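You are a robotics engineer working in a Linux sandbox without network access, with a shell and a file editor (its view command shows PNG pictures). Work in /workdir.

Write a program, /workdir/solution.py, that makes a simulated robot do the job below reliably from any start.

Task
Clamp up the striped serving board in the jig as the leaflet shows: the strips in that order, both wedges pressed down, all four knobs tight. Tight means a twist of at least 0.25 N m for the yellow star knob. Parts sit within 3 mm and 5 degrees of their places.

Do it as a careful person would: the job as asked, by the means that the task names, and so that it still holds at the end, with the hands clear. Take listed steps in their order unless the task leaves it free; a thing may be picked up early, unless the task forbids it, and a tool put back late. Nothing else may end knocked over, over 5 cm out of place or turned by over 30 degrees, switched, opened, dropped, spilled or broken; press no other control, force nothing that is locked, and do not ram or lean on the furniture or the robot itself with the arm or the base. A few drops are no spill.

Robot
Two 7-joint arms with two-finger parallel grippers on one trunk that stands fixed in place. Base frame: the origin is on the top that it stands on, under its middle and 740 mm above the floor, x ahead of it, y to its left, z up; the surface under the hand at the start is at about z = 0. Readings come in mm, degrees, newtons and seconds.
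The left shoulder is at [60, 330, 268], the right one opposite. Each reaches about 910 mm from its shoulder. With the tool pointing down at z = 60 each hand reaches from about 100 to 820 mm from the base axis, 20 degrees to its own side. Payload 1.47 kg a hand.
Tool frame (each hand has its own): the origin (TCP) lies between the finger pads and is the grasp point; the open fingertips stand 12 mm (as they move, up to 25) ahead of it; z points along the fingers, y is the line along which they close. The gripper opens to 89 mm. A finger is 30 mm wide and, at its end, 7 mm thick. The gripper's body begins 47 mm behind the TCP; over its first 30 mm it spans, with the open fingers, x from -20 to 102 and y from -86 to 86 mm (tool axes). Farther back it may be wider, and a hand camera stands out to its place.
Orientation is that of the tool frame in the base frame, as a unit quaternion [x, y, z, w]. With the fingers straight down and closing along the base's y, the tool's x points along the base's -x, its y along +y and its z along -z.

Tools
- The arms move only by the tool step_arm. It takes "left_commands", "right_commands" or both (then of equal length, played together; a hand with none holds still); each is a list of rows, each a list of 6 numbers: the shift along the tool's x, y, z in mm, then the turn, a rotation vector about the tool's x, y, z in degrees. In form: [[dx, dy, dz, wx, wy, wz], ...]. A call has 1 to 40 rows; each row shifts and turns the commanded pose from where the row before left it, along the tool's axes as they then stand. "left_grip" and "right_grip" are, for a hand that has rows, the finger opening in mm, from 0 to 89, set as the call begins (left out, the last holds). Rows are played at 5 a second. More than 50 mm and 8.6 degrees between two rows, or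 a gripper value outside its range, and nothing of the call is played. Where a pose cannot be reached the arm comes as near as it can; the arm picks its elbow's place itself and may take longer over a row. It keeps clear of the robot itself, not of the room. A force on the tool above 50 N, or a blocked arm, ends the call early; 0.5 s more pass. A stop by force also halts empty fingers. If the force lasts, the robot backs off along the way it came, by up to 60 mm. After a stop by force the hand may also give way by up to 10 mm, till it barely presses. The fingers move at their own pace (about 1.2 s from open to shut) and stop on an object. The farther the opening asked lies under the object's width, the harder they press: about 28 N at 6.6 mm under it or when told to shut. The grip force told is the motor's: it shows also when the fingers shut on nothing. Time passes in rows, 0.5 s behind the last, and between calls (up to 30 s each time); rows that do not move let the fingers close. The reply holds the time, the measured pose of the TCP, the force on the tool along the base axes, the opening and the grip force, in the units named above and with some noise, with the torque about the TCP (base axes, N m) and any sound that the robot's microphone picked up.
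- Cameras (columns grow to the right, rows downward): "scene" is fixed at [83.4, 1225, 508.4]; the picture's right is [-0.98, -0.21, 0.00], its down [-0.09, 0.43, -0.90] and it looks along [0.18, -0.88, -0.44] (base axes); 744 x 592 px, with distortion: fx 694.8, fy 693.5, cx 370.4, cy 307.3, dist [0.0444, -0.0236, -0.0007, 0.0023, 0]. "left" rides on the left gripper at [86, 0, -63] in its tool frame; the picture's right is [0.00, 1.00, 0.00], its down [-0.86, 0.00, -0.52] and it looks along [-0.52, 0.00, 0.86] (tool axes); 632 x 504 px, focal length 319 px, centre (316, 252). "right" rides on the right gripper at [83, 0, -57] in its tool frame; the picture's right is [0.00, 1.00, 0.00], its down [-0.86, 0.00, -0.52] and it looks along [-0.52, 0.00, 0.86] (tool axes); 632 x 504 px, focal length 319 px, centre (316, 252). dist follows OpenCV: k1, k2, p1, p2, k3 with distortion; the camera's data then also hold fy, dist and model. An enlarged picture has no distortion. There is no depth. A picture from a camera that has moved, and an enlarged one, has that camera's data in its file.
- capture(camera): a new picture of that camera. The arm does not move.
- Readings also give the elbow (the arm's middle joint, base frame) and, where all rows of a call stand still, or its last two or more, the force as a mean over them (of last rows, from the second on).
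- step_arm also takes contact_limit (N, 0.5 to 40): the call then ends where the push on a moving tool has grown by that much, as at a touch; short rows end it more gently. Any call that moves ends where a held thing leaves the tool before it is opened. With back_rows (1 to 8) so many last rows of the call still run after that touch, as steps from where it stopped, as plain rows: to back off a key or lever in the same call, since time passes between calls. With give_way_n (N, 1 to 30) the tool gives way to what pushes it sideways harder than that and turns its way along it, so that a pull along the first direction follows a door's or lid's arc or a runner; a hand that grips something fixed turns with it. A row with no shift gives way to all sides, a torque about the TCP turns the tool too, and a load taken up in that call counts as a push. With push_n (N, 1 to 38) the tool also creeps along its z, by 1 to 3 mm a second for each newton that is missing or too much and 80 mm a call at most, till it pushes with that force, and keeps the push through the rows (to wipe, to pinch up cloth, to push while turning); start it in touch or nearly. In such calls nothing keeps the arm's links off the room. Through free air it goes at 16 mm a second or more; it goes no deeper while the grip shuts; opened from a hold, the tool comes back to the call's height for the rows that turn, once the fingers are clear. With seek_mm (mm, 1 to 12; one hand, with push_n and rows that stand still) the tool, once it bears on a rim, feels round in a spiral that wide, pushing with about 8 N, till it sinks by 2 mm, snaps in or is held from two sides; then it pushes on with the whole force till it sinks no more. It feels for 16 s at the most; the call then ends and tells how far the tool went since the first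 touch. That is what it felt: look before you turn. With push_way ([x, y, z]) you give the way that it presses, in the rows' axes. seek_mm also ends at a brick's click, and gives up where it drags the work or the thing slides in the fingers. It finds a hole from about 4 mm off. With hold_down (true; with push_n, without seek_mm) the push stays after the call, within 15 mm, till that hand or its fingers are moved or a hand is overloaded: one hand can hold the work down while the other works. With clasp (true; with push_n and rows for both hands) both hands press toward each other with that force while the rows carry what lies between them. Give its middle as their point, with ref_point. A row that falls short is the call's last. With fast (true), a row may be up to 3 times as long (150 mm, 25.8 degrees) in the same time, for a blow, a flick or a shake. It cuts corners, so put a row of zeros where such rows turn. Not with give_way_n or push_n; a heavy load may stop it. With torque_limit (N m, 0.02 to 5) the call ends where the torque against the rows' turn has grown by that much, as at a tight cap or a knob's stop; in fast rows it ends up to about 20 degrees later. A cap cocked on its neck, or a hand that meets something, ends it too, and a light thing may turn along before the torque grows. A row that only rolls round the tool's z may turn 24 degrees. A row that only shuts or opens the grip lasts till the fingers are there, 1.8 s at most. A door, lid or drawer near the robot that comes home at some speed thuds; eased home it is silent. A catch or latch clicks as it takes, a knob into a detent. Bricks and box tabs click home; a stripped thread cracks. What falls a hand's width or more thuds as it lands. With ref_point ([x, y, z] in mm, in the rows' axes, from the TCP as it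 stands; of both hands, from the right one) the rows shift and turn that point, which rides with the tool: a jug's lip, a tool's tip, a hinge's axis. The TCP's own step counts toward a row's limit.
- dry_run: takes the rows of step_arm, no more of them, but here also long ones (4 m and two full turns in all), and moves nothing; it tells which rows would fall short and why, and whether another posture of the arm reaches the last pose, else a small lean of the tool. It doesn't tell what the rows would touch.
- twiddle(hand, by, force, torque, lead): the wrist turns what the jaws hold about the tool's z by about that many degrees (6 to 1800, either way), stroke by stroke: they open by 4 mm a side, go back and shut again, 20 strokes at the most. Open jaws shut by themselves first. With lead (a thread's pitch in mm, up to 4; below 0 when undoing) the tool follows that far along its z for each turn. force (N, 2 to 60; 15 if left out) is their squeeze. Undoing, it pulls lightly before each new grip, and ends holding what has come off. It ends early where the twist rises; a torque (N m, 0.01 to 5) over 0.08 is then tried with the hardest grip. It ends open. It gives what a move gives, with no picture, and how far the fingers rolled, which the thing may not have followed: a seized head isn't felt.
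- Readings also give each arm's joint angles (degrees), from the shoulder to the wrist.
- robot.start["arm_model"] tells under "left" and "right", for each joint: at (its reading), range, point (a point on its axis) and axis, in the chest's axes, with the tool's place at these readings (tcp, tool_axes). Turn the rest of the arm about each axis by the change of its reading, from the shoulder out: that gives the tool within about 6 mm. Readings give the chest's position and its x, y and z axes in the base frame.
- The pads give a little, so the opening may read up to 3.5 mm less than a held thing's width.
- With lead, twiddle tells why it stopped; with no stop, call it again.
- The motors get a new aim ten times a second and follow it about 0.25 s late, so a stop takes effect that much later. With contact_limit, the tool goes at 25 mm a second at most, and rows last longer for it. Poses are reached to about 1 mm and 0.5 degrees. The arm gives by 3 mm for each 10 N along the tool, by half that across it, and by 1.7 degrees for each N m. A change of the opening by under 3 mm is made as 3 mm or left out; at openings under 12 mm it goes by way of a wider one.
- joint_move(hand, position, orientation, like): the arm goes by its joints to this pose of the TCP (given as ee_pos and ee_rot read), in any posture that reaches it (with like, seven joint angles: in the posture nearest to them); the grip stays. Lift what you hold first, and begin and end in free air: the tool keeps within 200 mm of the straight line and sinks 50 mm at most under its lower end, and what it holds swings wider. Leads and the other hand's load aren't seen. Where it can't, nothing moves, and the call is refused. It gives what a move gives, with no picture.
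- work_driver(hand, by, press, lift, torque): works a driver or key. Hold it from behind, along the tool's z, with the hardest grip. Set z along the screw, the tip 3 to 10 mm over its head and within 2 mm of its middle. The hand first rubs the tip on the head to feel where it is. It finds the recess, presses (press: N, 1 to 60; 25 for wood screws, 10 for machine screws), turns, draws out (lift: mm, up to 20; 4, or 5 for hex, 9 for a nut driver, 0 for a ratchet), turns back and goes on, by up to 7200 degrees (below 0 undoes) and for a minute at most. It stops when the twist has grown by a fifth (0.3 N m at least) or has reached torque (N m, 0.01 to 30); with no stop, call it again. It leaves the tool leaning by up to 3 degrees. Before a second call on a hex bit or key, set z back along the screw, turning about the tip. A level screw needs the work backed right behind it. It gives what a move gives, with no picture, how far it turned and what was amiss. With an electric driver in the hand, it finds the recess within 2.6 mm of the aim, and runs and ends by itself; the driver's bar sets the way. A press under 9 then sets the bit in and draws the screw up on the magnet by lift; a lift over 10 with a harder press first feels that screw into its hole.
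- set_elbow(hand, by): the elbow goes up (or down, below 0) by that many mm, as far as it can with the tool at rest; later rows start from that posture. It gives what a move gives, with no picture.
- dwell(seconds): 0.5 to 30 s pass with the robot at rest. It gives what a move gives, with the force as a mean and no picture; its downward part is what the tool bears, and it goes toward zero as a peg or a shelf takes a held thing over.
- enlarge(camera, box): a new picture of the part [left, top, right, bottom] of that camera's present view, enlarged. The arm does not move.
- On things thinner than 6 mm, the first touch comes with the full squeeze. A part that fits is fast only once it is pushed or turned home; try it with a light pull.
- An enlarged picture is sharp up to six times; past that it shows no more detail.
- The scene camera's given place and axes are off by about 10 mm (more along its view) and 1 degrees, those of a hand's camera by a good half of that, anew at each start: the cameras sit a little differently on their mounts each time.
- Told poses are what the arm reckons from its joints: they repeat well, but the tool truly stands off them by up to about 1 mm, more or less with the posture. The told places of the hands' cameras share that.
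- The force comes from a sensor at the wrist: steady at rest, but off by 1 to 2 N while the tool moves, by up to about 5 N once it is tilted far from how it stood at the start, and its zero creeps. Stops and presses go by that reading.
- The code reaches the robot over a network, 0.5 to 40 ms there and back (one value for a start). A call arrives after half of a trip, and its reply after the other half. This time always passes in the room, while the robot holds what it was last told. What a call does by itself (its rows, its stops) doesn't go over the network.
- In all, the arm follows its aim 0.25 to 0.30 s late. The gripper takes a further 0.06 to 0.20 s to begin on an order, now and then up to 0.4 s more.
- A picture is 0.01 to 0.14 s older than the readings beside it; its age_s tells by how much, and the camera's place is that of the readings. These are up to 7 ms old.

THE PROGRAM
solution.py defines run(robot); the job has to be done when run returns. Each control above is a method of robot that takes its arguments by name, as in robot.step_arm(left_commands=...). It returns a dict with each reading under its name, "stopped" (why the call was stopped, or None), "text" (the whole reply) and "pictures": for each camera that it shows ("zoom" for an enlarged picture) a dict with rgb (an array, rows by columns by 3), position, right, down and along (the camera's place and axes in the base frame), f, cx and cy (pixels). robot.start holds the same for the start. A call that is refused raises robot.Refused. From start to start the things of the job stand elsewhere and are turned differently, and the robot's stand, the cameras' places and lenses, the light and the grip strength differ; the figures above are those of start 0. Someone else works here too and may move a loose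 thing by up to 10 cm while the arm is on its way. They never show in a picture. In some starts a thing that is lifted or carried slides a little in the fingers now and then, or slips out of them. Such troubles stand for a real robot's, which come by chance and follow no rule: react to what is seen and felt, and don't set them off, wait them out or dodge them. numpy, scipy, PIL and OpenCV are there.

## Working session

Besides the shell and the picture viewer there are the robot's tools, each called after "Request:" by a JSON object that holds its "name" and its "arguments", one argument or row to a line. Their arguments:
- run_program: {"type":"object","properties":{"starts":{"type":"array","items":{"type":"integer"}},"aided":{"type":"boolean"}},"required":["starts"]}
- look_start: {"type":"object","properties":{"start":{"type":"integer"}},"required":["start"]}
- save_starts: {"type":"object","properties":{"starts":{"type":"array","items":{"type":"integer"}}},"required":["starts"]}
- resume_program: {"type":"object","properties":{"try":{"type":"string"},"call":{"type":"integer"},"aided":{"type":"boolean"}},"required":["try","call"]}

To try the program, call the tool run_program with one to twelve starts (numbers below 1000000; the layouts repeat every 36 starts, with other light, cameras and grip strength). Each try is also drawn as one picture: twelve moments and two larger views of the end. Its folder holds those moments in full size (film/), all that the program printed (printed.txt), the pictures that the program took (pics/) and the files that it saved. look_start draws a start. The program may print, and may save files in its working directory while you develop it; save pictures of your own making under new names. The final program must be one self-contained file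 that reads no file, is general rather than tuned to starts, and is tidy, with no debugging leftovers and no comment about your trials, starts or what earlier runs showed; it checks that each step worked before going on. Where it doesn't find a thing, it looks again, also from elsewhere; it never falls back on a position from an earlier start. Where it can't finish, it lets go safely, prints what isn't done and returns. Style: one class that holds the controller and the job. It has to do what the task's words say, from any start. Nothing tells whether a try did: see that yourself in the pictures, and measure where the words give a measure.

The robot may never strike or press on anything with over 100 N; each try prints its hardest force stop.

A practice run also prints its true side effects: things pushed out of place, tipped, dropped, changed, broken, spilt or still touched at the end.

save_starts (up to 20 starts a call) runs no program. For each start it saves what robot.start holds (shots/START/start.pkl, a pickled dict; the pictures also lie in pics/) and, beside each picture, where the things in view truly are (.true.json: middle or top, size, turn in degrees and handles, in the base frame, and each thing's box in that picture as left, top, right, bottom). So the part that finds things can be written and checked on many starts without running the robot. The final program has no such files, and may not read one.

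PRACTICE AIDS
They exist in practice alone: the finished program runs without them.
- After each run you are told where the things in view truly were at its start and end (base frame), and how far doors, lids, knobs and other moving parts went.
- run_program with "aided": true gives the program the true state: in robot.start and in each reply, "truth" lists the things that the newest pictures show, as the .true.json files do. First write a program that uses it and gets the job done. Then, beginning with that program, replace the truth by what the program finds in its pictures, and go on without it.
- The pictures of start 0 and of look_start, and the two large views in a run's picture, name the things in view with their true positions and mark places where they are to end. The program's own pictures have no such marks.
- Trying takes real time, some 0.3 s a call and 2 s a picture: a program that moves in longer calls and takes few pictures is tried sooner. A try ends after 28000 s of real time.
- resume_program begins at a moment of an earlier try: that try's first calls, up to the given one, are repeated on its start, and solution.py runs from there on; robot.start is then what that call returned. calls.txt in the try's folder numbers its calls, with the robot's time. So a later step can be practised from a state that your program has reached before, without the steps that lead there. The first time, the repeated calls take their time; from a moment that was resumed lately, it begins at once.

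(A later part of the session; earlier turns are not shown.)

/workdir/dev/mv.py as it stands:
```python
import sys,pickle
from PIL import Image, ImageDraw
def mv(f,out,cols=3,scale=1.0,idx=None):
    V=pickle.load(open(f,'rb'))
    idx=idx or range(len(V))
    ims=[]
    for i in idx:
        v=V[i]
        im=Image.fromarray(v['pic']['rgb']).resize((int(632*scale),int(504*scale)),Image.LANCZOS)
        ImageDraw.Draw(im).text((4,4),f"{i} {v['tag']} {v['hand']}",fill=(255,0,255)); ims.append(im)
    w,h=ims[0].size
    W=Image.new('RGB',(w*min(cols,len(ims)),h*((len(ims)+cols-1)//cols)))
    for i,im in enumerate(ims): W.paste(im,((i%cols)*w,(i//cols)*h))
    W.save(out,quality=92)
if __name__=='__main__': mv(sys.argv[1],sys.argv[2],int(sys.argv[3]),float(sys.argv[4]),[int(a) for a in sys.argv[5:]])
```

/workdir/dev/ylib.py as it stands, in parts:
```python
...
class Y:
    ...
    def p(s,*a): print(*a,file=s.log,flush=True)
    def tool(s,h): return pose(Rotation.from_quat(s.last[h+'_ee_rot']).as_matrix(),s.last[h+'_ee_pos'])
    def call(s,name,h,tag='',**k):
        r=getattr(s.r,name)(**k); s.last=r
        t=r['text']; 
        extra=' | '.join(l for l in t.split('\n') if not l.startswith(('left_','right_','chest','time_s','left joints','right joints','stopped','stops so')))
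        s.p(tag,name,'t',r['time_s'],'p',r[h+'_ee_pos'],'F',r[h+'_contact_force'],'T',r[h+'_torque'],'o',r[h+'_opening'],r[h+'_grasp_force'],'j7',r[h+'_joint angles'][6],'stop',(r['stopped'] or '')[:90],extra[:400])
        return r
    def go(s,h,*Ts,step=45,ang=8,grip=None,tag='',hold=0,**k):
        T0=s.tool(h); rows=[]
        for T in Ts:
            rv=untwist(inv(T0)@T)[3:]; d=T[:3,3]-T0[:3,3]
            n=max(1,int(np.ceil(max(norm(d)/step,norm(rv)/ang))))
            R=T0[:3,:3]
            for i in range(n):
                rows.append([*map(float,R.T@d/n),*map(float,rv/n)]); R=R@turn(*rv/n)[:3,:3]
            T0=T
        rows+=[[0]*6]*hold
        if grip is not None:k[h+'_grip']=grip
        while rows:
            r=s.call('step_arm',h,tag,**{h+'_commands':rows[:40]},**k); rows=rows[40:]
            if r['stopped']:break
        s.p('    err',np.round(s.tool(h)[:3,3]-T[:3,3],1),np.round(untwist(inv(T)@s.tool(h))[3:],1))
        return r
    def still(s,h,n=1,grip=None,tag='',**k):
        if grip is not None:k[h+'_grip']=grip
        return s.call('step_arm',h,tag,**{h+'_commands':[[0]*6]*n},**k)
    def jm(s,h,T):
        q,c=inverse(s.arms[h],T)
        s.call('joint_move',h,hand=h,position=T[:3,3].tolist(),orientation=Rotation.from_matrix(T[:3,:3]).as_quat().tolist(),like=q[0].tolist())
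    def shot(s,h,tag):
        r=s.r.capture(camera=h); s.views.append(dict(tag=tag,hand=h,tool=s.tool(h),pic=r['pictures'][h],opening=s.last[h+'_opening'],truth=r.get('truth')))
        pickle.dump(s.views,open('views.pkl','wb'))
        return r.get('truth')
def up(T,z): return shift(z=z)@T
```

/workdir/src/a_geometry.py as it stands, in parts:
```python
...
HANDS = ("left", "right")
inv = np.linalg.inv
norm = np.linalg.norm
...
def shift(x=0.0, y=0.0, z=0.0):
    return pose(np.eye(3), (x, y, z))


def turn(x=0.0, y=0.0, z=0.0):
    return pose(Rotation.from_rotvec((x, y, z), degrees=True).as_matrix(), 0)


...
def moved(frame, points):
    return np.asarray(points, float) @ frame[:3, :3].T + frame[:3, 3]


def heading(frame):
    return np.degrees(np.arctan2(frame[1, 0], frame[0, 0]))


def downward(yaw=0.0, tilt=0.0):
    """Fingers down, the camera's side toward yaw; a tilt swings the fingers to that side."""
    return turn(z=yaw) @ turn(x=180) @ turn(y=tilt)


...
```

```bash
cd /workdir; sed -e 's/step_arm//; s/the force on the tool//' runs/012_start0/log.txt | cut -c1-420; python dev/mv.py runs/012_start0/views.pkl /tmp/m.jpg 4 0.7
```

```text
 joint_move t 236.9 p [391.5, -175.9, 158.3] F [0.0, -0.5, -0.6] T [0.07, 0.0, 0.0] o 0.0 22.6 j7 25.2 stop  
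  t 238.7 p [392.0, -176.8, 27.3] F [-0.1, -0.5, -0.4] T [0.08, -0.02, 0.01] o 42.0 0.1 j7 26.7 stop  
    err [ 0.  -1.  -0.7] [-0.3 -0.3  0. ]
shut  t 240.6 p [391.5, -175.9, 27.2] F [0.2, -0.6, -0.2] T [0.09, 0.16, 0.03] o 28.0 27.5 j7 26.9 stop  
carry  t 243.5 p [431.7, 103.8, 113.2] F [0.1, -0.5, -1.5] T [0.07, -0.02, 0.0] o 28.0 27.4 j7 53.8 stop  
    err [-0.3 -0.2  0.2] [-0.2 -0.   0.2]
set  t 247.4 p [432.0, 103.5, 81.0] F [0.1, -0.8, -0.9] T [0.04, -0.02, -0.02] o 28.0 27.6 j7 53.6 stop  
    err [ 0.  -0.5  0. ] [ 0.3  0.  -0.2]
open  t 248.6 p [432.0, 103.6, 81.1] F [0.2, -0.3, -0.2] T [0.05, 0.03, 0.01] o 38.0 0.2 j7 53.6 stop  
  t 249.7 p [431.8, 104.1, 151.4] F [0.2, -0.5, -0.5] T [0.07, 0.03, 0.0] o 38.5 0.0 j7 52.7 stop  
    err [-0.2  0.1  0.4] [ 0.  -0.1 -0.2]
 joint_move t 251.5 p [214.3, -39.5, 162.2] F [0.1, -0.3, -0.4] T [0.04, 0.03, 0.01] o 38.0 0.1 j7 22.5 stop  
  t 253.0 p [216.5, -38.8, 72.9] F [0.2, -0.3, -0.5] T [0.03, 0.03, 0.0] o 50.0 0.0 j7 21.9 stop  
    err [1.5 0.2 0.4] [ 0.  -0.1 -0.2]
  t 255.4 p [214.6, -38.3, 32.2] F [-0.2, -0.4, -0.5] T [0.06, -0.03, 0.0] o 50.0 0.0 j7 22.7 stop  
    err [-0.4  0.7 -0.3] [ 0.  -0.1 -0.2]
shut  t 256.8 p [214.4, -38.3, 32.1] F [0.3, -0.4, -0.4] T [0.07, 0.05, 0.01] o 35.5 24.6 j7 23.6 stop  
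  t 257.9 p [214.9, -39.2, 148.0] F [0.4, -0.2, -0.9] T [0.03, 0.06, 0.0] o 35.5 24.7 j7 21.2 stop  
    err [-0.1 -0.2  0.5] [ 0.3 -0.1  0.1]
carry  t 259.5 p [279.5, 104.5, 117.6] F [0.1, -0.7, -0.7] T [0.1, 0.02, 0.01] o 35.5 24.7 j7 34.8 stop  
    err [0.5 0.5 0.1] [-0.2  0.2 -0.1]
set  t 261.9 p [279.3, 103.5, 110.1] F [0.4, -1.2, -1.1] T [0.09, 0.06, 0.02] o 35.5 24.5 j7 34.9 stop stopped in row 10 (right hand):  changed by as much as was asked; the 
    err [ 0.3 -0.5  4.6] [-0.3  0.1 -0.3]
[([140.0, 117.0, 11.0], 166.0, 0), ([212.0, 339.0, 11.0], -106.0, 0), ([87.0, 217.0, 11.0], -177.0, 0)]
twiddle twiddle t 326.4 p [278.1, 103.1, 106.6] F [0.3, -0.3, -0.8] T [0.05, 0.04, 0.0] o 54.0 0.1 j7 39.3 stop  fingers rolled: 900.0 | strokes: 7
[([140.0, 117.0, 11.0], 166.0, 0), ([212.0, 339.0, 11.0], -106.0, 0), ([87.0, 217.0, 11.0], -177.0, 0)]
twiddle twiddle t 392.2 p [279.1, 103.7, 102.7] F [-0.1, -0.1, -1.0] T [0.02, -0.01, 0.01] o 53.5 0.0 j7 41.2 stop  fingers rolled: 900.0 | strokes: 7
[([140.0, 117.0, 11.0], 166.0, 0), ([212.0, 339.0, 11.0], -106.0, 0), ([87.0, 217.0, 11.0], -177.0, 0)]
twiddle twiddle t 466.8 p [278.1, 102.9, 99.5] F [0.3, -0.1, -1.1] T [0.01, 0.04, 0.01] o 53.5 0.0 j7 29.8 stop the twist at the wrist rose to the torque asked for fingers rolled: 860.0 | strokes: 8
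[([140.0, 117.0, 11.0], 166.0, 0), ([212.0, 339.0, 11.0], -106.0, 0), ([87.0, 217.0, 11.0], -177.0, 0)]
  t 467.8 p [277.8, 102.9, 159.0] F [0.1, -0.4, -1.5] T [0.04, 0.01, 0.01] o 53.5 0.1 j7 26.7 stop  
    err [-0.3  0.  -0.5] [ 0.  0. -0.]
 joint_move t 469.3 p [139.9, 116.7, 163.1] F [0.3, 0.0, -1.2] T [0.0, 0.05, 0.01] o 53.5 0.0 j7 58.0 stop  
  t 471.1 p [139.8, 117.6, 72.1] F [0.0, 0.0, -1.2] T [-0.01, 0.0, 0.01] o 49.5 0.1 j7 58.9 stop  
    err [-0.2  0.6 -0.4] [-0.2 -0.   0.3]
  t 473.3 p [140.1, 116.6, 31.4] F [0.1, 0.0, -1.1] T [0.0, 0.02, 0.01] o 49.5 0.1 j7 58.5 stop  
    err [ 0.1 -0.4 -1.1] [ 0.1 -0.1 -0.1]
shut  t 474.6 p [140.1, 116.5, 31.5] F [0.1, -0.1, -0.8] T [-0.01, 0.03, 0.02] o 35.5 26.1 j7 58.5 stop  
  t 475.8 p [140.0, 116.9, 147.9] F [-0.1, -0.1, -1.7] T [0.02, -0.01, 0.01] o 35.5 25.4 j7 57.7 stop  
    err [ 0.  -0.1  0.4] [ 0.1 -0.1 -0.1]
carry  t 478.3 p [495.4, 102.4, 117.6] F [0.0, 0.2, -2.1] T [-0.04, 0.01, 0.01] o 35.5 25.5 j7 12.2 stop  
    err [ 0.4 -1.6  0.1] [-0.3  0.1  0.3]
set  t 480.9 p [494.5, 102.9, 109.7] F [0.1, -0.1, -1.1] T [-0.03, 0.02, 0.05] o 35.5 25.9 j7 11.9 stop stopped in row 10 (right hand):  changed by as much as was asked; the 
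    err [-0.5 -1.1  4.2] [ 0.  -0.   0.1]
[([495.0, 103.0, 89.0], 174.0, 0), ([212.0, 339.0, 11.0], -106.0, 0), ([87.0, 217.0, 11.0], -177.0, 0)]
roll  t 482.3 p [494.6, 103.3, 109.4] F [-3.1, -2.5, 5.2] T [-0.13, 0.11, 0.05] o 35.5 25.9 j7 86.5 stop  
[([495.0, 103.0, 89.0], 94.0, 0), ([212.0, 339.0, 11.0], -106.0, 0), ([87.0, 217.0, 11.0], -177.0, 0)]
roll  t 483.6 p [495.0, 103.3, 109.2] F [-2.0, -1.9, 3.6] T [-0.09, 0.06, 0.04] o 35.5 25.8 j7 160.7 stop  
[([495.0, 103.0, 89.0], 14.0, 0), ([212.0, 339.0, 11.0], -106.0, 0), ([87.0, 217.0, 11.0], -177.0, 0)]
  t 485.2 p [495.1, 103.5, 109.0] F [0.1, 0.1, -1.2] T [-0.02, 0.02, 0.02] o 50.0 0.0 j7 161.0 stop  
  t 486.2 p [494.9, 102.3, 166.1] F [0.1, 0.0, -1.8] T [-0.01, 0.02, 0.01] o 50.0 0.0 j7 162.2 stop  
    err [-0.2 -1.2 -2.9] [-0.   0.1 -0.5]
```

View /tmp/m.jpg

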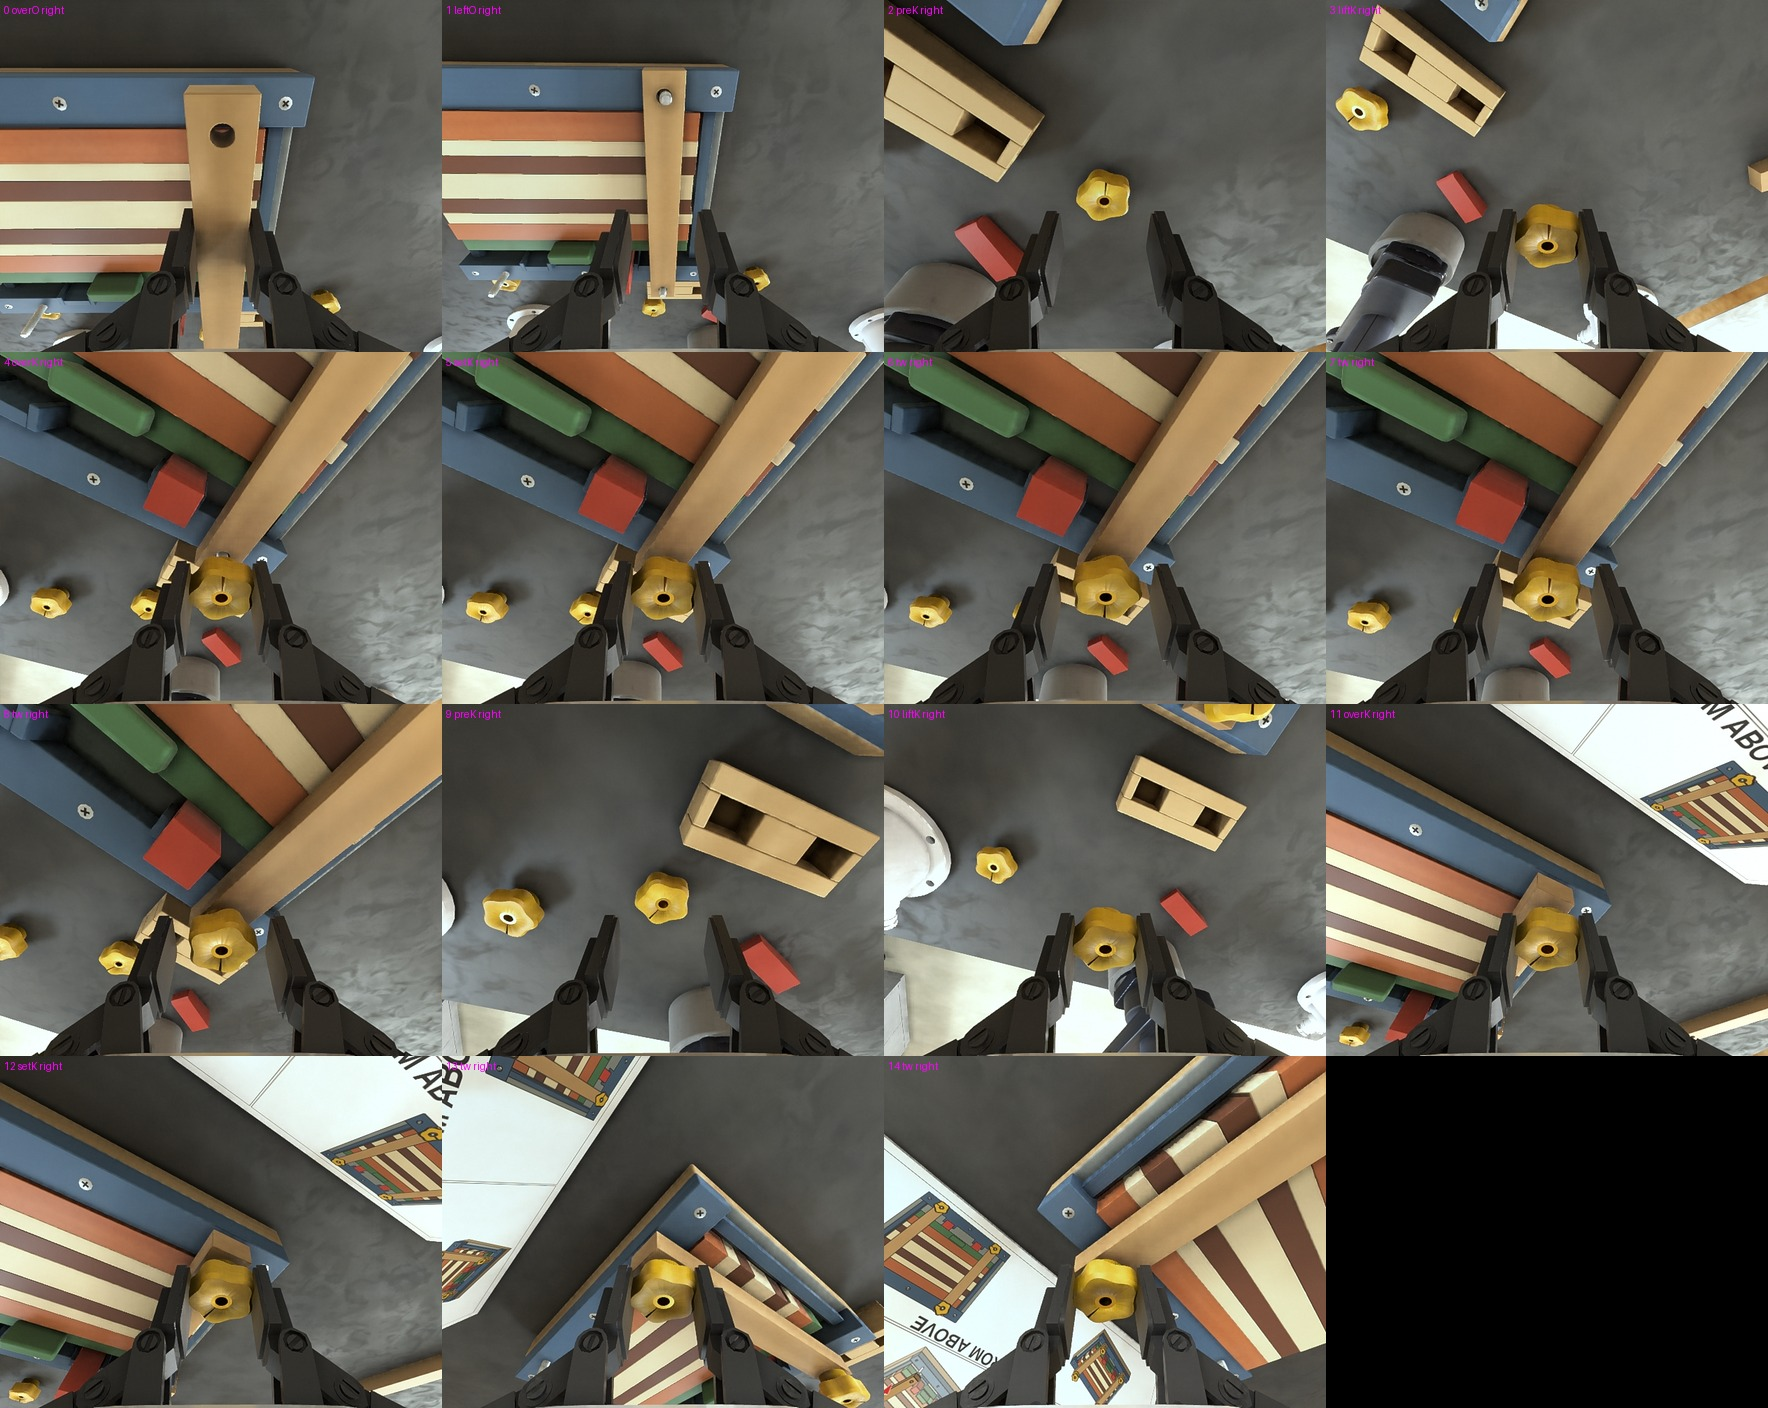

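```bash
cd /workdir
sed -n '122,150p' runs/012_start0/calls.txt | tr '\n' ';'
cat src/a_geometry.py src/b_robot.py dev/ylib.py - > solution.py <<'EOF'
import time
def run(robot):
    y=Y(robot); J=shift(387,200,0)@turn(z=-90); h='right'
    g=shift(0,0,9+23.5)@downward(0)
    G=J@shift(96,-108,79)@turn(z=90+30)
    def knobs(tag):
        t=y.shot(h,tag); y.p([(x['name'][:3],x['centre'],x['yaw'],x['tilt']) for x in t if 'knob' in x['name'] and x['centre'][2]>30 or 'oak' in x['name'] and x['centre'][2]>30])
    for off in (3.5,2.5,1.7):
        E=shift(off,0,0)@G@g
        y.go(h,up(E,8)); y.go(h,up(E,4),step=2); y.go(h,up(E,-5),step=1,contact_limit=4,tag=f'set{off}')
        y.still(h,5,push_n=6,tag='push')
        if off==3.5: y.still(h,5,push_n=8,seek_mm=5,tag='seek')
    y.go(h,up(G@g,8)); y.go(h,up(G@g,4)@turn(z=-144),step=2,ang=8)
    y.go(h,up(G@g,-5)@turn(z=-144),step=1,contact_limit=4,tag='set')
    def roll(a,dz=0,**k):
        n=int(np.ceil(abs(a)/24)); t=time.time()
        r=y.call('step_arm',h,'roll',right_commands=[[0,0,dz/n,0,0,a/n]]*n,**k); y.p('   real',round(time.time()-t,1)); return r
    roll(288,push_n=5)
    y.call('step_arm',h,'pull',right_commands=[[0,0,-1,0,0,0]]*4+[[0]*6]*3)
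    y.call('step_arm',h,'unpull',right_commands=[[0,0,1,0,0,0]]*2)
    for k in range(5):
        y.still(h,1,grip=46); roll(-288); y.still(h,1,grip=26); roll(288,1.0,torque_limit=0.15)
    y.still(h,1,grip=46); y.go(h,up(y.tool(h),40)); knobs('A')
    P=shift(140,117,0)@turn(z=22)
    y.jm(h,up(P@g,130)); y.go(h,up(P@g,40),grip=50,hold=3); y.go(h,P@g,step=5,contact_limit=8); y.still(h,1,grip=26,tag='shut')
    G=J@shift(96,108,79)@turn(z=90+30)
    y.go(h,up(P@g,115),up(G@g,36)); y.go(h,up(G@g,36)@turn(z=-144)); y.go(h,up(G@g,6)@turn(z=-144),tag='carry')
    y.go(h,up(G@g,-5)@turn(z=-144),step=1,contact_limit=4,tag='set')
    roll(288,push_n=5)
    for k in range(8):
        y.still(h,1,grip=46); roll(-288); y.still(h,1,grip=20); r=roll(288,1.0,torque_limit=0.15)
        if r['stopped']: break
    for k in range(14):
        if y.last['right_joint angles'][6]>150: y.still(h,1,grip=46); roll(-288); y.still(h,1,grip=20)
        y.call('step_arm',h,'creep',right_commands=[[0,0,0,0,0,4]]*3+[[0]*6]*2)
    y.still(h,1,grip=46); y.go(h,up(y.tool(h),40)); knobs('B')
EOF
```

```text
122 236.9 s joint_move;123 238.7 s step_arm;124 240.6 s step_arm;125 243.5 s step_arm;126 243.5 s capture;127 247.4 s step_arm;128 248.6 s step_arm;129 249.7 s step_arm;130 249.7 s capture;131 251.5 s joint_move;132 253.0 s step_arm;133 253.0 s capture;134 255.4 s step_arm;135 256.8 s step_arm;136 257.9 s step_arm;137 257.9 s capture;138 259.5 s step_arm;139 259.5 s capture;140 261.9 s step_arm;141 261.9 s capture;142 326.4 s twiddle;143 326.4 s capture;144 392.2 s twiddle;145 392.2 s capture;146 466.8 s twiddle;147 466.8 s capture;148 467.8 s step_arm;149 469.3 s joint_move;150 471.1 s step_arm;
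```

Request:
{"name": "resume_program", "arguments": {
  "try": "runs/012_start0",
  "call": 139,
  "aided": true
}}

```text
start 0: the program ran to its end; ended at 456 s after 99 calls; force stops 1, the hardest at 50 N; side effects: none; picture: runs/013_start0/film.png
truly, at the start (base frame, mm): clamping jig middle [387.0, 200.0, 40.0], turned -90.0 degrees; cherry strip middle [368.0, 503.0, 13.0], turned 4.0 degrees; narrow maple strip middle [416.0, 10.0, 13.0], turned -1.0 degrees; walnut strip middle [483.0, 406.0, 13.0], turned 0.0 degrees; wide maple strip middle [432.0, 579.0, 13.0], turned -9.0 degrees; walnut strip middle [274.0, 700.0, 13.0], turned -20.0 degrees; narrow maple strip middle [357.0, 449.0, 13.0], turned 0.0 degrees; cherry strip middle [412.0, -58.0, 13.0], turned -2.0 degrees; pressure bar middle [389.0, -115.0, 22.0], turned 5.0 degrees; wedge middle [163.0, 21.0, 7.0], turned 20.0 degrees; oak clamping bar middle [347.0, -175.0, 9.0], turned 89.0 degrees; wedge middle [104.0, -1.0, 7.0], turned -24.0 degrees; oak clamping bar middle [449.0, -289.0, 9.0], turned -112.0 degrees; yellow star knob middle [140.0, 117.0, 11.0], turned 166.0 degrees; yellow star knob middle [212.0, 339.0, 11.0], turned -106.0 degrees; yellow star knob middle [215.0, -39.0, 11.0], turned 39.0 degrees
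truly, at the end (base frame, mm): clamping jig middle [386.0, 199.0, 40.0], turned -89.0 degrees; cherry strip middle [467.0, 201.0, 40.0], turned -90.0 degrees; narrow maple strip middle [370.0, 198.0, 41.0], turned 91.0 degrees; walnut strip middle [432.0, 200.0, 41.0], turned -89.0 degrees; wide maple strip middle [409.0, 201.0, 41.0], turned -89.0 degrees; walnut strip middle [386.0, 200.0, 41.0], turned -89.0 degrees; narrow maple strip middle [448.0, 200.0, 41.0], turned -89.0 degrees; cherry strip middle [351.0, 200.0, 41.0], turned 91.0 degrees; pressure bar middle [329.0, 200.0, 50.0], turned 91.0 degrees; wedge middle [309.0, 148.0, 60.0], turned -89.0 degrees; oak clamping bar middle [389.0, 104.0, 69.0], turned 91.0 degrees; wedge middle [104.0, -1.0, 7.0], turned -24.0 degrees; oak clamping bar middle [449.0, -289.0, 9.0], turned -112.0 degrees; yellow star knob middle [496.0, 104.0, 81.0], turned 112.0 degrees; yellow star knob middle [212.0, 339.0, 11.0], turned -106.0 degrees; yellow star knob middle [87.0, 217.0, 11.0], turned -177.0 degrees
```

```bash
cd /workdir; sed -e 's/step_arm//; s/the force on the tool//' runs/013_start0/log.txt | grep -v '^    err' | cut -c1-330
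```

```text
  t 260.2 p [281.9, 104.1, 119.3] F [0.4, -0.5, -0.7] T [0.08, 0.05, 0.0] o 35.5 24.7 j7 34.0 stop  
  t 261.2 p [282.9, 103.3, 115.6] F [0.3, -0.5, -0.7] T [0.08, 0.04, 0.0] o 35.5 24.2 j7 34.5 stop  
set3.5  t 263.5 p [282.8, 104.4, 110.7] F [0.2, -0.6, 0.0] T [0.05, 0.04, 0.01] o 35.5 24.9 j7 34.1 stop stopped in row 9 (right hand):  changed by as much as was asked; the  
push  t 265.1 p [283.1, 104.8, 110.7] F [-0.8, -1.3, 4.8] T [0.03, 0.11, 0.0] o 35.5 24.6 j7 34.0 stop  
seek  t 272.8 p [279.6, 104.3, 108.0] F [0.3, -1.4, 0.4] T [0.09, 0.04, 0.03] o 35.5 23.4 j7 35.3 stop stopped in row 5 (right hand): it sank and bears again, or is held from two sides; the com the right tool went since the first touch: [-3.3, -0.6, -2.8]
  t 273.8 p [281.6, 103.9, 120.0] F [0.7, -0.4, -0.8] T [0.07, 0.11, 0.01] o 35.5 24.0 j7 34.5 stop  
  t 274.9 p [281.5, 103.7, 114.9] F [0.3, -0.3, -0.7] T [0.04, 0.03, 0.01] o 35.5 24.1 j7 34.5 stop  
set2.5  t 277.6 p [281.6, 104.3, 108.9] F [0.5, -0.3, -0.2] T [0.08, 0.05, 0.0] o 35.5 23.6 j7 34.6 stop stopped in row 9 (right hand):  changed by as much as was asked; the  
push  t 279.1 p [281.9, 104.8, 108.9] F [0.6, -0.6, 4.2] T [0.03, 0.08, 0.0] o 35.5 23.5 j7 34.7 stop  
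  t 279.9 p [280.5, 103.3, 116.0] F [0.4, -0.3, -0.9] T [0.04, 0.05, 0.0] o 35.5 23.5 j7 34.6 stop  
  t 280.6 p [280.1, 103.4, 116.0] F [0.3, -0.4, -0.9] T [0.06, 0.05, 0.0] o 35.5 23.1 j7 34.6 stop  
set1.7  t 283.4 p [281.0, 104.3, 108.8] F [0.3, -0.4, -0.1] T [0.05, 0.07, 0.0] o 35.5 24.1 j7 34.3 stop stopped in row 10 (right hand):  changed by as much as was asked; the 
push  t 284.9 p [281.6, 105.4, 108.8] F [-0.7, -2.4, 6.7] T [-0.05, 0.09, 0.0] o 35.5 24.1 j7 34.4 stop  
  t 285.8 p [279.3, 101.3, 109.2] F [-1.3, -0.1, -2.3] T [-0.06, 0.13, 0.0] o 35.5 24.4 j7 34.7 stop stopped in row 1 (right hand):  passed its limit at 50 N (the reading 
  t 290.0 p [279.7, 103.4, 117.2] F [0.5, -0.4, -0.9] T [0.06, 0.07, 0.0] o 37.2 27.8 j7 -105.8 stop  
set  t 292.7 p [279.0, 103.8, 109.5] F [0.4, -0.4, -0.2] T [0.08, 0.05, 0.01] o 37.2 27.1 j7 -105.2 stop stopped in row 11 (right hand):  changed by as much as was asked; the 
roll  t 296.1 p [280.3, 104.9, 109.0] F [0.8, -1.7, 4.8] T [0.02, 0.06, 0.01] o 37.2 28.1 j7 176.6 stop  
   real 13.5
pull  t 298.1 p [279.6, 103.8, 110.0] F [0.5, -0.5, -1.1] T [0.06, 0.07, 0.0] o 37.2 27.6 j7 175.2 stop  
unpull  t 299.0 p [279.6, 104.0, 108.9] F [0.2, -0.8, 1.5] T [0.06, 0.06, 0.0] o 37.2 27.5 j7 175.2 stop  
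  t 300.2 p [279.1, 104.1, 107.9] F [-0.2, -0.7, 0.1] T [0.08, 0.05, 0.01] o 46.0 0.2 j7 175.2 stop  
roll  t 303.2 p [278.7, 104.3, 108.1] F [0.3, -0.5, -1.4] T [0.07, 0.05, 0.01] o 46.0 0.1 j7 -105.2 stop  
   real 2.7
  t 304.6 p [278.8, 104.4, 108.1] F [0.4, -0.6, -0.8] T [0.08, 0.05, 0.0] o 26.0 0.1 j7 -105.2 stop  
roll  t 307.5 p [279.2, 103.6, 106.9] F [0.2, -0.3, -0.5] T [0.04, 0.03, 0.02] o 26.0 0.0 j7 175.4 stop  
   real 1.6
  t 308.7 p [279.0, 103.6, 106.4] F [0.2, -0.4, -0.8] T [0.06, 0.03, 0.01] o 46.0 0.0 j7 175.4 stop  
roll  t 311.6 p [279.2, 103.8, 106.7] F [0.6, -0.2, -0.8] T [0.03, 0.06, 0.0] o 46.0 0.1 j7 -105.2 stop  
   real 1.6
  t 312.8 p [279.1, 103.6, 106.1] F [0.1, -0.4, -0.7] T [0.07, 0.02, 0.0] o 26.0 0.0 j7 -104.7 stop  
roll  t 315.7 p [279.3, 104.0, 105.5] F [0.2, -0.5, -0.5] T [0.06, 0.03, 0.01] o 26.0 0.0 j7 175.7 stop  
   real 1.5
  t 316.9 p [279.3, 104.0, 105.4] F [0.2, -0.5, -0.8] T [0.08, 0.03, 0.01] o 46.0 0.0 j7 175.7 stop  
roll  t 320.1 p [279.1, 103.4, 105.2] F [-0.3, -0.3, -0.4] T [0.02, -0.03, 0.01] o 46.0 0.1 j7 -105.1 stop  
   real 1.6
  t 321.2 p [279.0, 104.3, 105.5] F [0.3, -0.4, -0.6] T [0.06, 0.05, 0.0] o 26.0 0.1 j7 -105.1 stop  
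roll  t 324.3 p [278.9, 103.6, 103.9] F [0.4, -0.2, -0.7] T [0.04, 0.06, 0.01] o 26.0 0.1 j7 175.6 stop  
   real 1.6
  t 325.4 p [278.9, 103.6, 103.8] F [0.4, -0.4, -0.6] T [0.04, 0.06, 0.01] o 46.0 0.1 j7 175.1 stop  
roll  t 328.4 p [279.1, 104.1, 104.4] F [0.5, -0.2, -0.7] T [0.03, 0.06, 0.0] o 46.0 0.0 j7 -104.9 stop  
   real 1.6
  t 329.6 p [279.3, 104.4, 103.9] F [0.3, -0.4, -0.7] T [0.05, 0.05, 0.0] o 26.0 0.1 j7 -104.8 stop  
roll  t 332.5 p [279.3, 103.2, 102.7] F [0.5, -0.1, -0.2] T [0.01, 0.06, 0.01] o 26.0 0.1 j7 175.6 stop  
   real 1.5
  t 333.9 p [279.3, 103.3, 102.7] F [0.3, -0.4, -0.6] T [0.05, 0.05, 0.0] o 46.0 0.0 j7 175.5 stop  
roll  t 336.8 p [279.3, 103.9, 102.7] F [0.4, -0.4, -0.7] T [0.05, 0.05, 0.01] o 46.0 0.0 j7 -104.5 stop  
   real 1.6
  t 338.0 p [279.0, 104.0, 102.9] F [0.4, -0.4, -0.6] T [0.05, 0.07, 0.0] o 26.0 0.0 j7 -104.5 stop  
roll  t 340.9 p [278.4, 104.3, 101.7] F [0.4, -0.6, -0.3] T [0.08, 0.06, -0.01] o 26.0 0.1 j7 175.6 stop  
   real 1.5
  t 342.1 p [278.9, 104.1, 101.6] F [0.3, -0.4, -0.7] T [0.06, 0.04, 0.0] o 46.0 0.1 j7 175.6 stop  
  t 342.8 p [278.9, 103.7, 141.7] F [0.5, -0.4, -1.0] T [0.05, 0.07, 0.01] o 46.0 0.2 j7 176.3 stop  
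[('oak', [388.0, 102.0, 62.0], 91.0, 0)]
 joint_move t 345.9 p [140.1, 117.1, 162.0] F [0.4, -0.3, -0.7] T [0.04, 0.07, 0.0] o 46.0 0.1 j7 57.8 stop  
  t 347.4 p [140.3, 116.6, 73.4] F [0.3, -0.3, -0.8] T [0.04, 0.04, 0.01] o 50.0 0.0 j7 58.0 stop  
  t 349.8 p [139.2, 117.4, 32.8] F [0.4, -0.4, -0.6] T [0.06, 0.06, 0.0] o 50.0 0.1 j7 57.7 stop  
shut  t 351.1 p [139.1, 117.4, 32.8] F [0.3, -0.3, -0.7] T [0.04, 0.07, 0.01] o 35.5 24.8 j7 57.7 stop  
  t 353.9 p [495.5, 104.6, 146.4] F [-0.4, 0.2, -0.9] T [-0.02, -0.06, 0.01] o 35.5 24.5 j7 10.8 stop  
  t 358.1 p [495.3, 104.6, 148.9] F [0.3, -0.3, -0.9] T [0.05, 0.04, 0.02] o 35.5 24.6 j7 -123.9 stop  
carry  t 359.6 p [495.3, 104.3, 119.2] F [0.2, -0.2, -1.3] T [0.03, 0.03, 0.01] o 35.5 25.1 j7 -123.5 stop  
set  t 361.6 p [495.7, 104.0, 112.3] F [0.2, -0.2, -0.7] T [0.05, 0.05, 0.0] o 35.5 25.0 j7 -123.5 stop stopped in row 7 (right hand):  changed by as much as was asked; the  
roll  t 365.0 p [495.8, 104.2, 111.3] F [-0.2, -2.1, 3.8] T [-0.01, 0.07, 0.04] o 35.5 24.8 j7 144.9 stop  
   real 11.5
  t 367.4 p [495.8, 104.1, 110.2] F [0.3, -0.1, -0.8] T [0.01, 0.05, 0.01] o 46.0 0.0 j7 144.8 stop  
roll  t 370.4 p [494.6, 104.8, 108.1] F [0.1, -0.1, -0.7] T [0.01, 0.01, 0.0] o 46.0 0.1 j7 -120.7 stop  
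   real 1.7
  t 371.5 p [494.8, 104.1, 107.9] F [0.3, -0.3, -0.7] T [0.0, 0.03, 0.01] o 35.5 28.0 j7 -120.7 stop  
roll  t 375.0 p [495.3, 103.3, 106.9] F [0.5, -3.0, -0.5] T [0.02, 0.07, 0.04] o 35.5 27.9 j7 145.6 stop  
   real 13.4
  t 376.1 p [495.0, 104.1, 106.7] F [0.3, -0.2, -1.0] T [0.04, 0.05, 0.0] o 46.0 0.0 j7 145.8 stop  
roll  t 379.1 p [494.9, 103.7, 106.5] F [0.7, -0.1, -1.6] T [0.0, 0.1, 0.0] o 46.0 0.1 j7 -120.9 stop  
   real 1.6
  t 380.2 p [495.0, 103.9, 106.4] F [0.2, 0.0, -0.9] T [0.03, 0.02, 0.02] o 35.5 28.4 j7 -120.5 stop  
roll  t 383.2 p [495.0, 103.3, 105.6] F [2.4, -1.4, -0.8] T [0.01, 0.01, 0.04] o 35.5 27.7 j7 145.6 stop  
   real 12.0
  t 384.3 p [494.4, 104.2, 105.4] F [0.1, -0.2, -0.9] T [0.03, 0.02, 0.01] o 45.5 0.0 j7 145.3 stop  
roll  t 387.3 p [494.6, 104.3, 106.2] F [0.3, -0.1, -0.7] T [0.01, 0.04, 0.0] o 45.5 0.0 j7 -120.5 stop  
   real 1.7
  t 388.6 p [494.7, 104.1, 105.2] F [-0.4, -0.6, -0.8] T [-0.04, 0.01, 0.02] o 36.0 27.9 j7 -120.5 stop  
roll  t 391.6 p [495.1, 103.2, 104.2] F [-0.7, -3.5, -0.9] T [0.04, -0.2, 0.04] o 36.0 27.8 j7 145.1 stop  
   real 12.0
  t 392.7 p [495.0, 104.1, 104.1] F [0.1, -0.3, -1.0] T [0.05, 0.02, 0.01] o 45.5 0.0 j7 145.2 stop  
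roll  t 395.7 p [494.9, 104.3, 104.5] F [0.1, 0.1, -1.0] T [0.0, 0.01, 0.01] o 45.5 0.0 j7 -120.7 stop  
   real 1.9
  t 397.0 p [494.9, 104.0, 104.5] F [-0.1, -1.4, -0.7] T [-0.02, 0.01, 0.02] o 36.0 28.0 j7 -120.7 stop  
roll  t 400.0 p [495.5, 103.7, 103.3] F [3.1, -1.3, -0.9] T [0.02, 0.07, 0.03] o 36.0 28.6 j7 145.0 stop  
   real 12.0
  t 400.9 p [494.3, 104.5, 102.9] F [0.0, -0.2, -1.0] T [0.03, 0.01, 0.0] o 46.0 0.1 j7 144.8 stop  
roll  t 403.9 p [494.5, 104.0, 102.3] F [-0.1, -0.2, -1.2] T [0.03, -0.01, 0.01] o 45.5 0.0 j7 -121.1 stop  
   real 1.8
  t 405.0 p [494.6, 104.0, 103.5] F [0.3, -0.3, -0.4] T [0.0, 0.04, 0.01] o 36.0 27.9 j7 -120.7 stop  
roll  t 408.4 p [495.2, 103.1, 102.5] F [-1.4, -3.0, 1.8] T [0.04, 0.03, 0.0] o 36.0 28.5 j7 145.0 stop  
   real 14.0
  t 410.0 p [495.2, 103.2, 102.5] F [0.1, -0.2, -0.9] T [0.04, 0.01, 0.01] o 46.0 0.1 j7 145.2 stop  
roll  t 413.0 p [494.4, 104.5, 101.5] F [0.1, -0.4, -1.7] T [0.08, 0.0, 0.02] o 46.0 0.1 j7 -120.5 stop  
   real 1.9
  t 414.6 p [494.3, 104.2, 101.7] F [-0.1, -0.1, -0.6] T [0.01, -0.01, 0.01] o 36.0 27.8 j7 -120.5 stop  
roll  t 417.9 p [495.1, 103.1, 100.9] F [-0.8, -3.0, -0.6] T [0.02, -0.04, 0.04] o 36.0 28.0 j7 144.9 stop  
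   real 12.2
  t 418.9 p [494.9, 104.2, 100.6] F [0.1, -0.1, -0.7] T [0.01, 0.01, 0.01] o 45.5 0.0 j7 145.1 stop  
roll  t 422.0 p [494.8, 104.5, 100.4] F [0.0, -0.2, -1.3] T [0.03, -0.01, 0.01] o 45.5 0.0 j7 -120.6 stop  
   real 2.0
  t 423.4 p [494.8, 104.2, 100.5] F [-0.4, -1.3, -0.5] T [0.02, -0.02, 0.01] o 36.0 27.8 j7 -120.7 stop  
roll  t 426.9 p [495.9, 103.2, 99.6] F [1.3, 0.1, -0.8] T [-0.01, -0.06, -0.1] o 36.0 28.3 j7 96.3 stop stopped in row 12 (right hand): the torque grew by the amount asked; the commanded pose is 
   real 10.3
creep  t 428.5 p [495.8, 103.2, 99.5] F [0.6, -0.5, -0.9] T [0.0, 0.01, 0.09] o 36.0 28.0 j7 107.3 stop  
creep  t 430.1 p [495.6, 103.2, 99.5] F [0.5, -0.3, -0.9] T [0.0, 0.06, 0.18] o 36.0 27.7 j7 118.4 stop  
creep  t 431.6 p [495.5, 103.2, 99.5] F [0.1, 0.2, -0.8] T [0.02, 0.04, 0.18] o 35.5 28.2 j7 129.4 stop  
creep  t 433.1 p [495.5, 103.4, 99.4] F [-0.2, 0.0, -0.8] T [0.04, 0.0, 0.22] o 35.5 27.7 j7 140.4 stop  
creep  t 434.7 p [495.5, 103.6, 99.4] F [-3.0, -1.7, 0.1] T [0.01, -0.02, 0.27] o 35.5 28.2 j7 151.5 stop  
  t 435.6 p [495.9, 103.1, 99.4] F [0.2, -0.1, -1.0] T [0.01, 0.04, 0.0] o 45.5 0.1 j7 151.9 stop  
roll  t 438.6 p [495.7, 103.1, 100.1] F [0.0, -0.2, -0.8] T [0.03, 0.01, 0.01] o 45.5 0.1 j7 -113.5 stop  
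   real 1.8
  t 440.0 p [495.9, 103.8, 100.4] F [1.3, 2.1, -1.0] T [0.09, 0.0, 0.02] o 35.5 28.3 j7 -113.5 stop  
creep  t 441.5 p [495.9, 103.8, 100.4] F [-0.2, 2.4, 1.0] T [-0.06, -0.01, 0.33] o 35.5 28.2 j7 -102.7 stop  
creep  t 443.1 p [495.8, 103.9, 100.3] F [0.2, 3.4, -0.2] T [0.02, 0.0, 0.31] o 36.0 28.0 j7 -91.4 stop  
creep  t 444.6 p [495.6, 103.9, 100.3] F [0.2, 3.3, -0.2] T [0.02, 0.0, 0.34] o 36.0 27.6 j7 -80.4 stop  
creep  t 446.2 p [495.7, 103.8, 100.1] F [0.8, 3.2, -0.2] T [0.03, 0.04, 0.32] o 36.0 28.0 j7 -69.3 stop  
creep  t 447.7 p [496.2, 102.4, 99.7] F [-0.8, -2.5, 0.1] T [-0.02, 0.01, 0.23] o 37.2 27.7 j7 -59.1 stop  
creep  t 449.3 p [495.9, 103.6, 99.5] F [0.2, 1.3, -0.9] T [0.05, 0.11, 0.19] o 37.2 27.5 j7 -47.9 stop  
creep  t 450.8 p [495.6, 103.0, 99.7] F [0.7, -0.7, -1.2] T [-0.04, 0.2, 0.16] o 36.0 27.6 j7 -36.9 stop  
creep  t 452.4 p [495.5, 103.3, 99.7] F [-0.9, 1.1, -1.2] T [-0.05, -0.03, 0.64] o 36.5 28.1 j7 -26.4 stop  
creep  t 453.9 p [495.5, 103.6, 99.2] F [-0.2, 1.4, -1.2] T [-0.02, 0.0, 0.39] o 37.5 28.0 j7 -14.8 stop  
  t 455.1 p [496.0, 103.2, 99.9] F [0.0, -0.1, -1.3] T [0.02, 0.01, 0.01] o 46.0 0.0 j7 -14.4 stop  
  t 455.8 p [495.7, 103.1, 139.2] F [0.3, -0.3, -0.9] T [0.04, 0.06, 0.0] o 46.0 0.1 j7 -14.3 stop  
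[('oak', [389.0, 104.0, 69.0], 91.0, 5), ('yel', [496.0, 104.0, 81.0], 112.0, 0)]
```

```bash
cd /workdir
python - <<'EOF'
import pickle,numpy as np
from PIL import Image
V=pickle.load(open('runs/012_start0/views.pkl','rb'))
ims=[]
for i,box in((2,(254,220,374,340)),(3,(256,280,376,400)),(9,(256,220,376,340)),(10,(256,280,376,400))):
    ims.append(Image.fromarray(V[i]['pic']['rgb']).crop(box).resize((480,480),Image.BICUBIC))
V=pickle.load(open('runs/010_start0/views.pkl','rb'))
for i,box in((7,(490,40,610,160)),(7,(170,180,290,300)),(4,(475,65,595,185)),(6,(240,250,360,370))):
    ims.append(Image.fromarray(V[i]['pic']['rgb']).crop(box).resize((480,480),Image.BICUBIC))
W=Image.new('RGB',(1920,960))
for i,im in enumerate(ims):W.paste(im,(i%4*480,i//4*480))
W.save('/tmp/m.jpg',quality=92)
EOF
```

```text
(no output)
```

View /tmp/m.jpg

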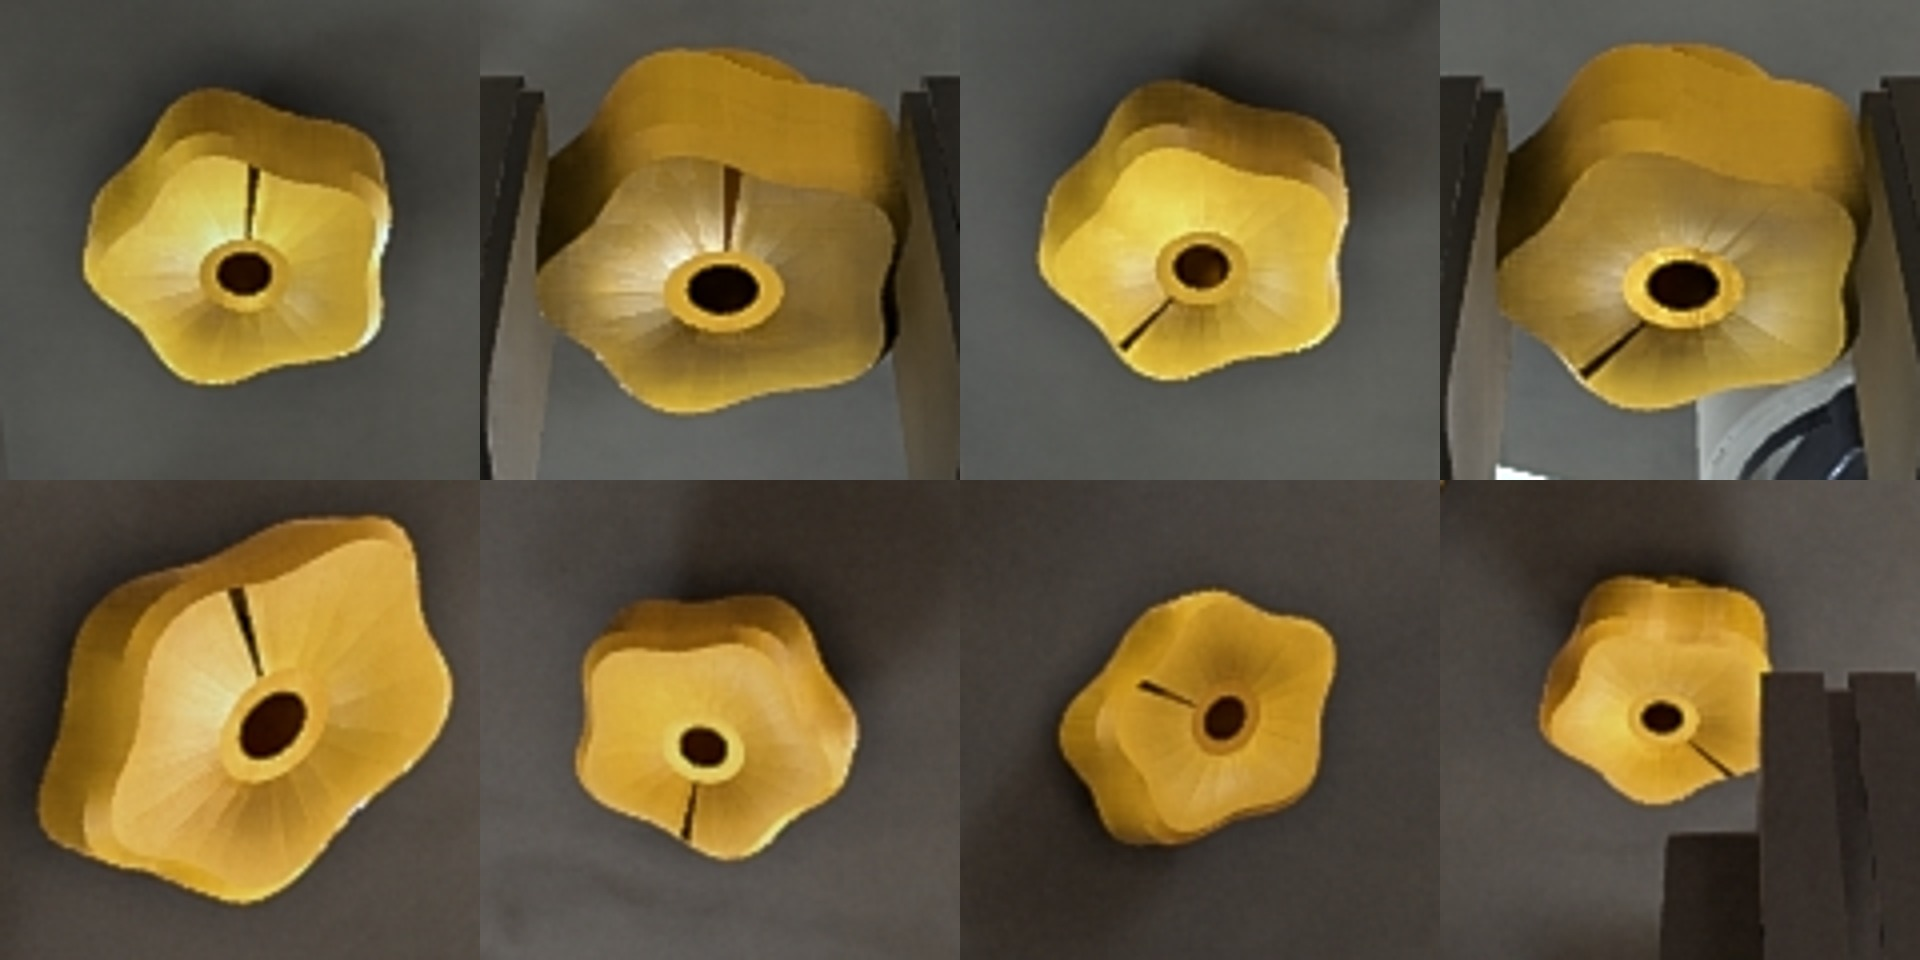

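```bash
cd /workdir
cat src/a_geometry.py src/b_robot.py dev/ylib.py - > solution.py <<'EOF'
def run(robot):
    y=Y(robot); T=robot.start['truth']
    park={h:shift(293,s*563,400)@downward(s*45) for h,s in zip(HANDS,(1,-1))}
    y.jm('right',park['right'])
    for h,s in zip(HANDS,(1,-1)):
        for t in T:
            if not ('strip' in t['name']): continue
            x,yy,_=t['centre']; a=(t['yaw']+90)%180-90; w=t['size'][1]
            if s*yy<0 or not 300<np.hypot(x-60,yy-s*330)<560 or x>470 or abs(a)>30: continue
            def rel(tag):
                tr=y.shot(h,tag); c=y.tool(h)
                m=[q for q in tr if q['name']==t['name']]
                m=sorted(m,key=lambda q:norm(np.array(q['centre'])-c[:3,3]))[:1]
                y.p('REL',t['name'],tag,y.last[h+'_opening'],y.last[h+'_grasp_force'],[(np.round(moved(inv(c),q['centre']),1).tolist(),round((q['yaw']-heading(c)+90)%180-90,1),q['tilt'],q['centre'][2]) for q in m])
                return m
            P=shift(x,yy,0)@turn(z=a); g=shift(0,0,31)@downward(0)
            y.jm(h,up(P@g,130)); y.still(h,1,grip=w+12); m=rel('look')
            if not m: continue
            x,yy,_=m[0]['centre']; a=(m[0]['yaw']+90)%180-90; P=shift(x,yy,0)@turn(z=a)
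            y.go(h,up(P@g,40)); y.go(h,P@g,step=5,contact_limit=8); y.still(h,1,grip=w-8,tag='shut')
            y.go(h,up(P@g,105)); rel('lift')
            y.go(h,up(shift(350,s*150,0)@turn(z=-s*40)@g,105)); rel('far')
            y.go(h,up(P@g,105)); rel('back')
            y.go(h,up(P@g,25)); y.go(h,P@g,step=4,contact_limit=6,tag='set'); y.still(h,1,grip=w+8); y.go(h,up(P@g,130))
        y.jm(h,park[h])
EOF
```

```text
(no output)
```

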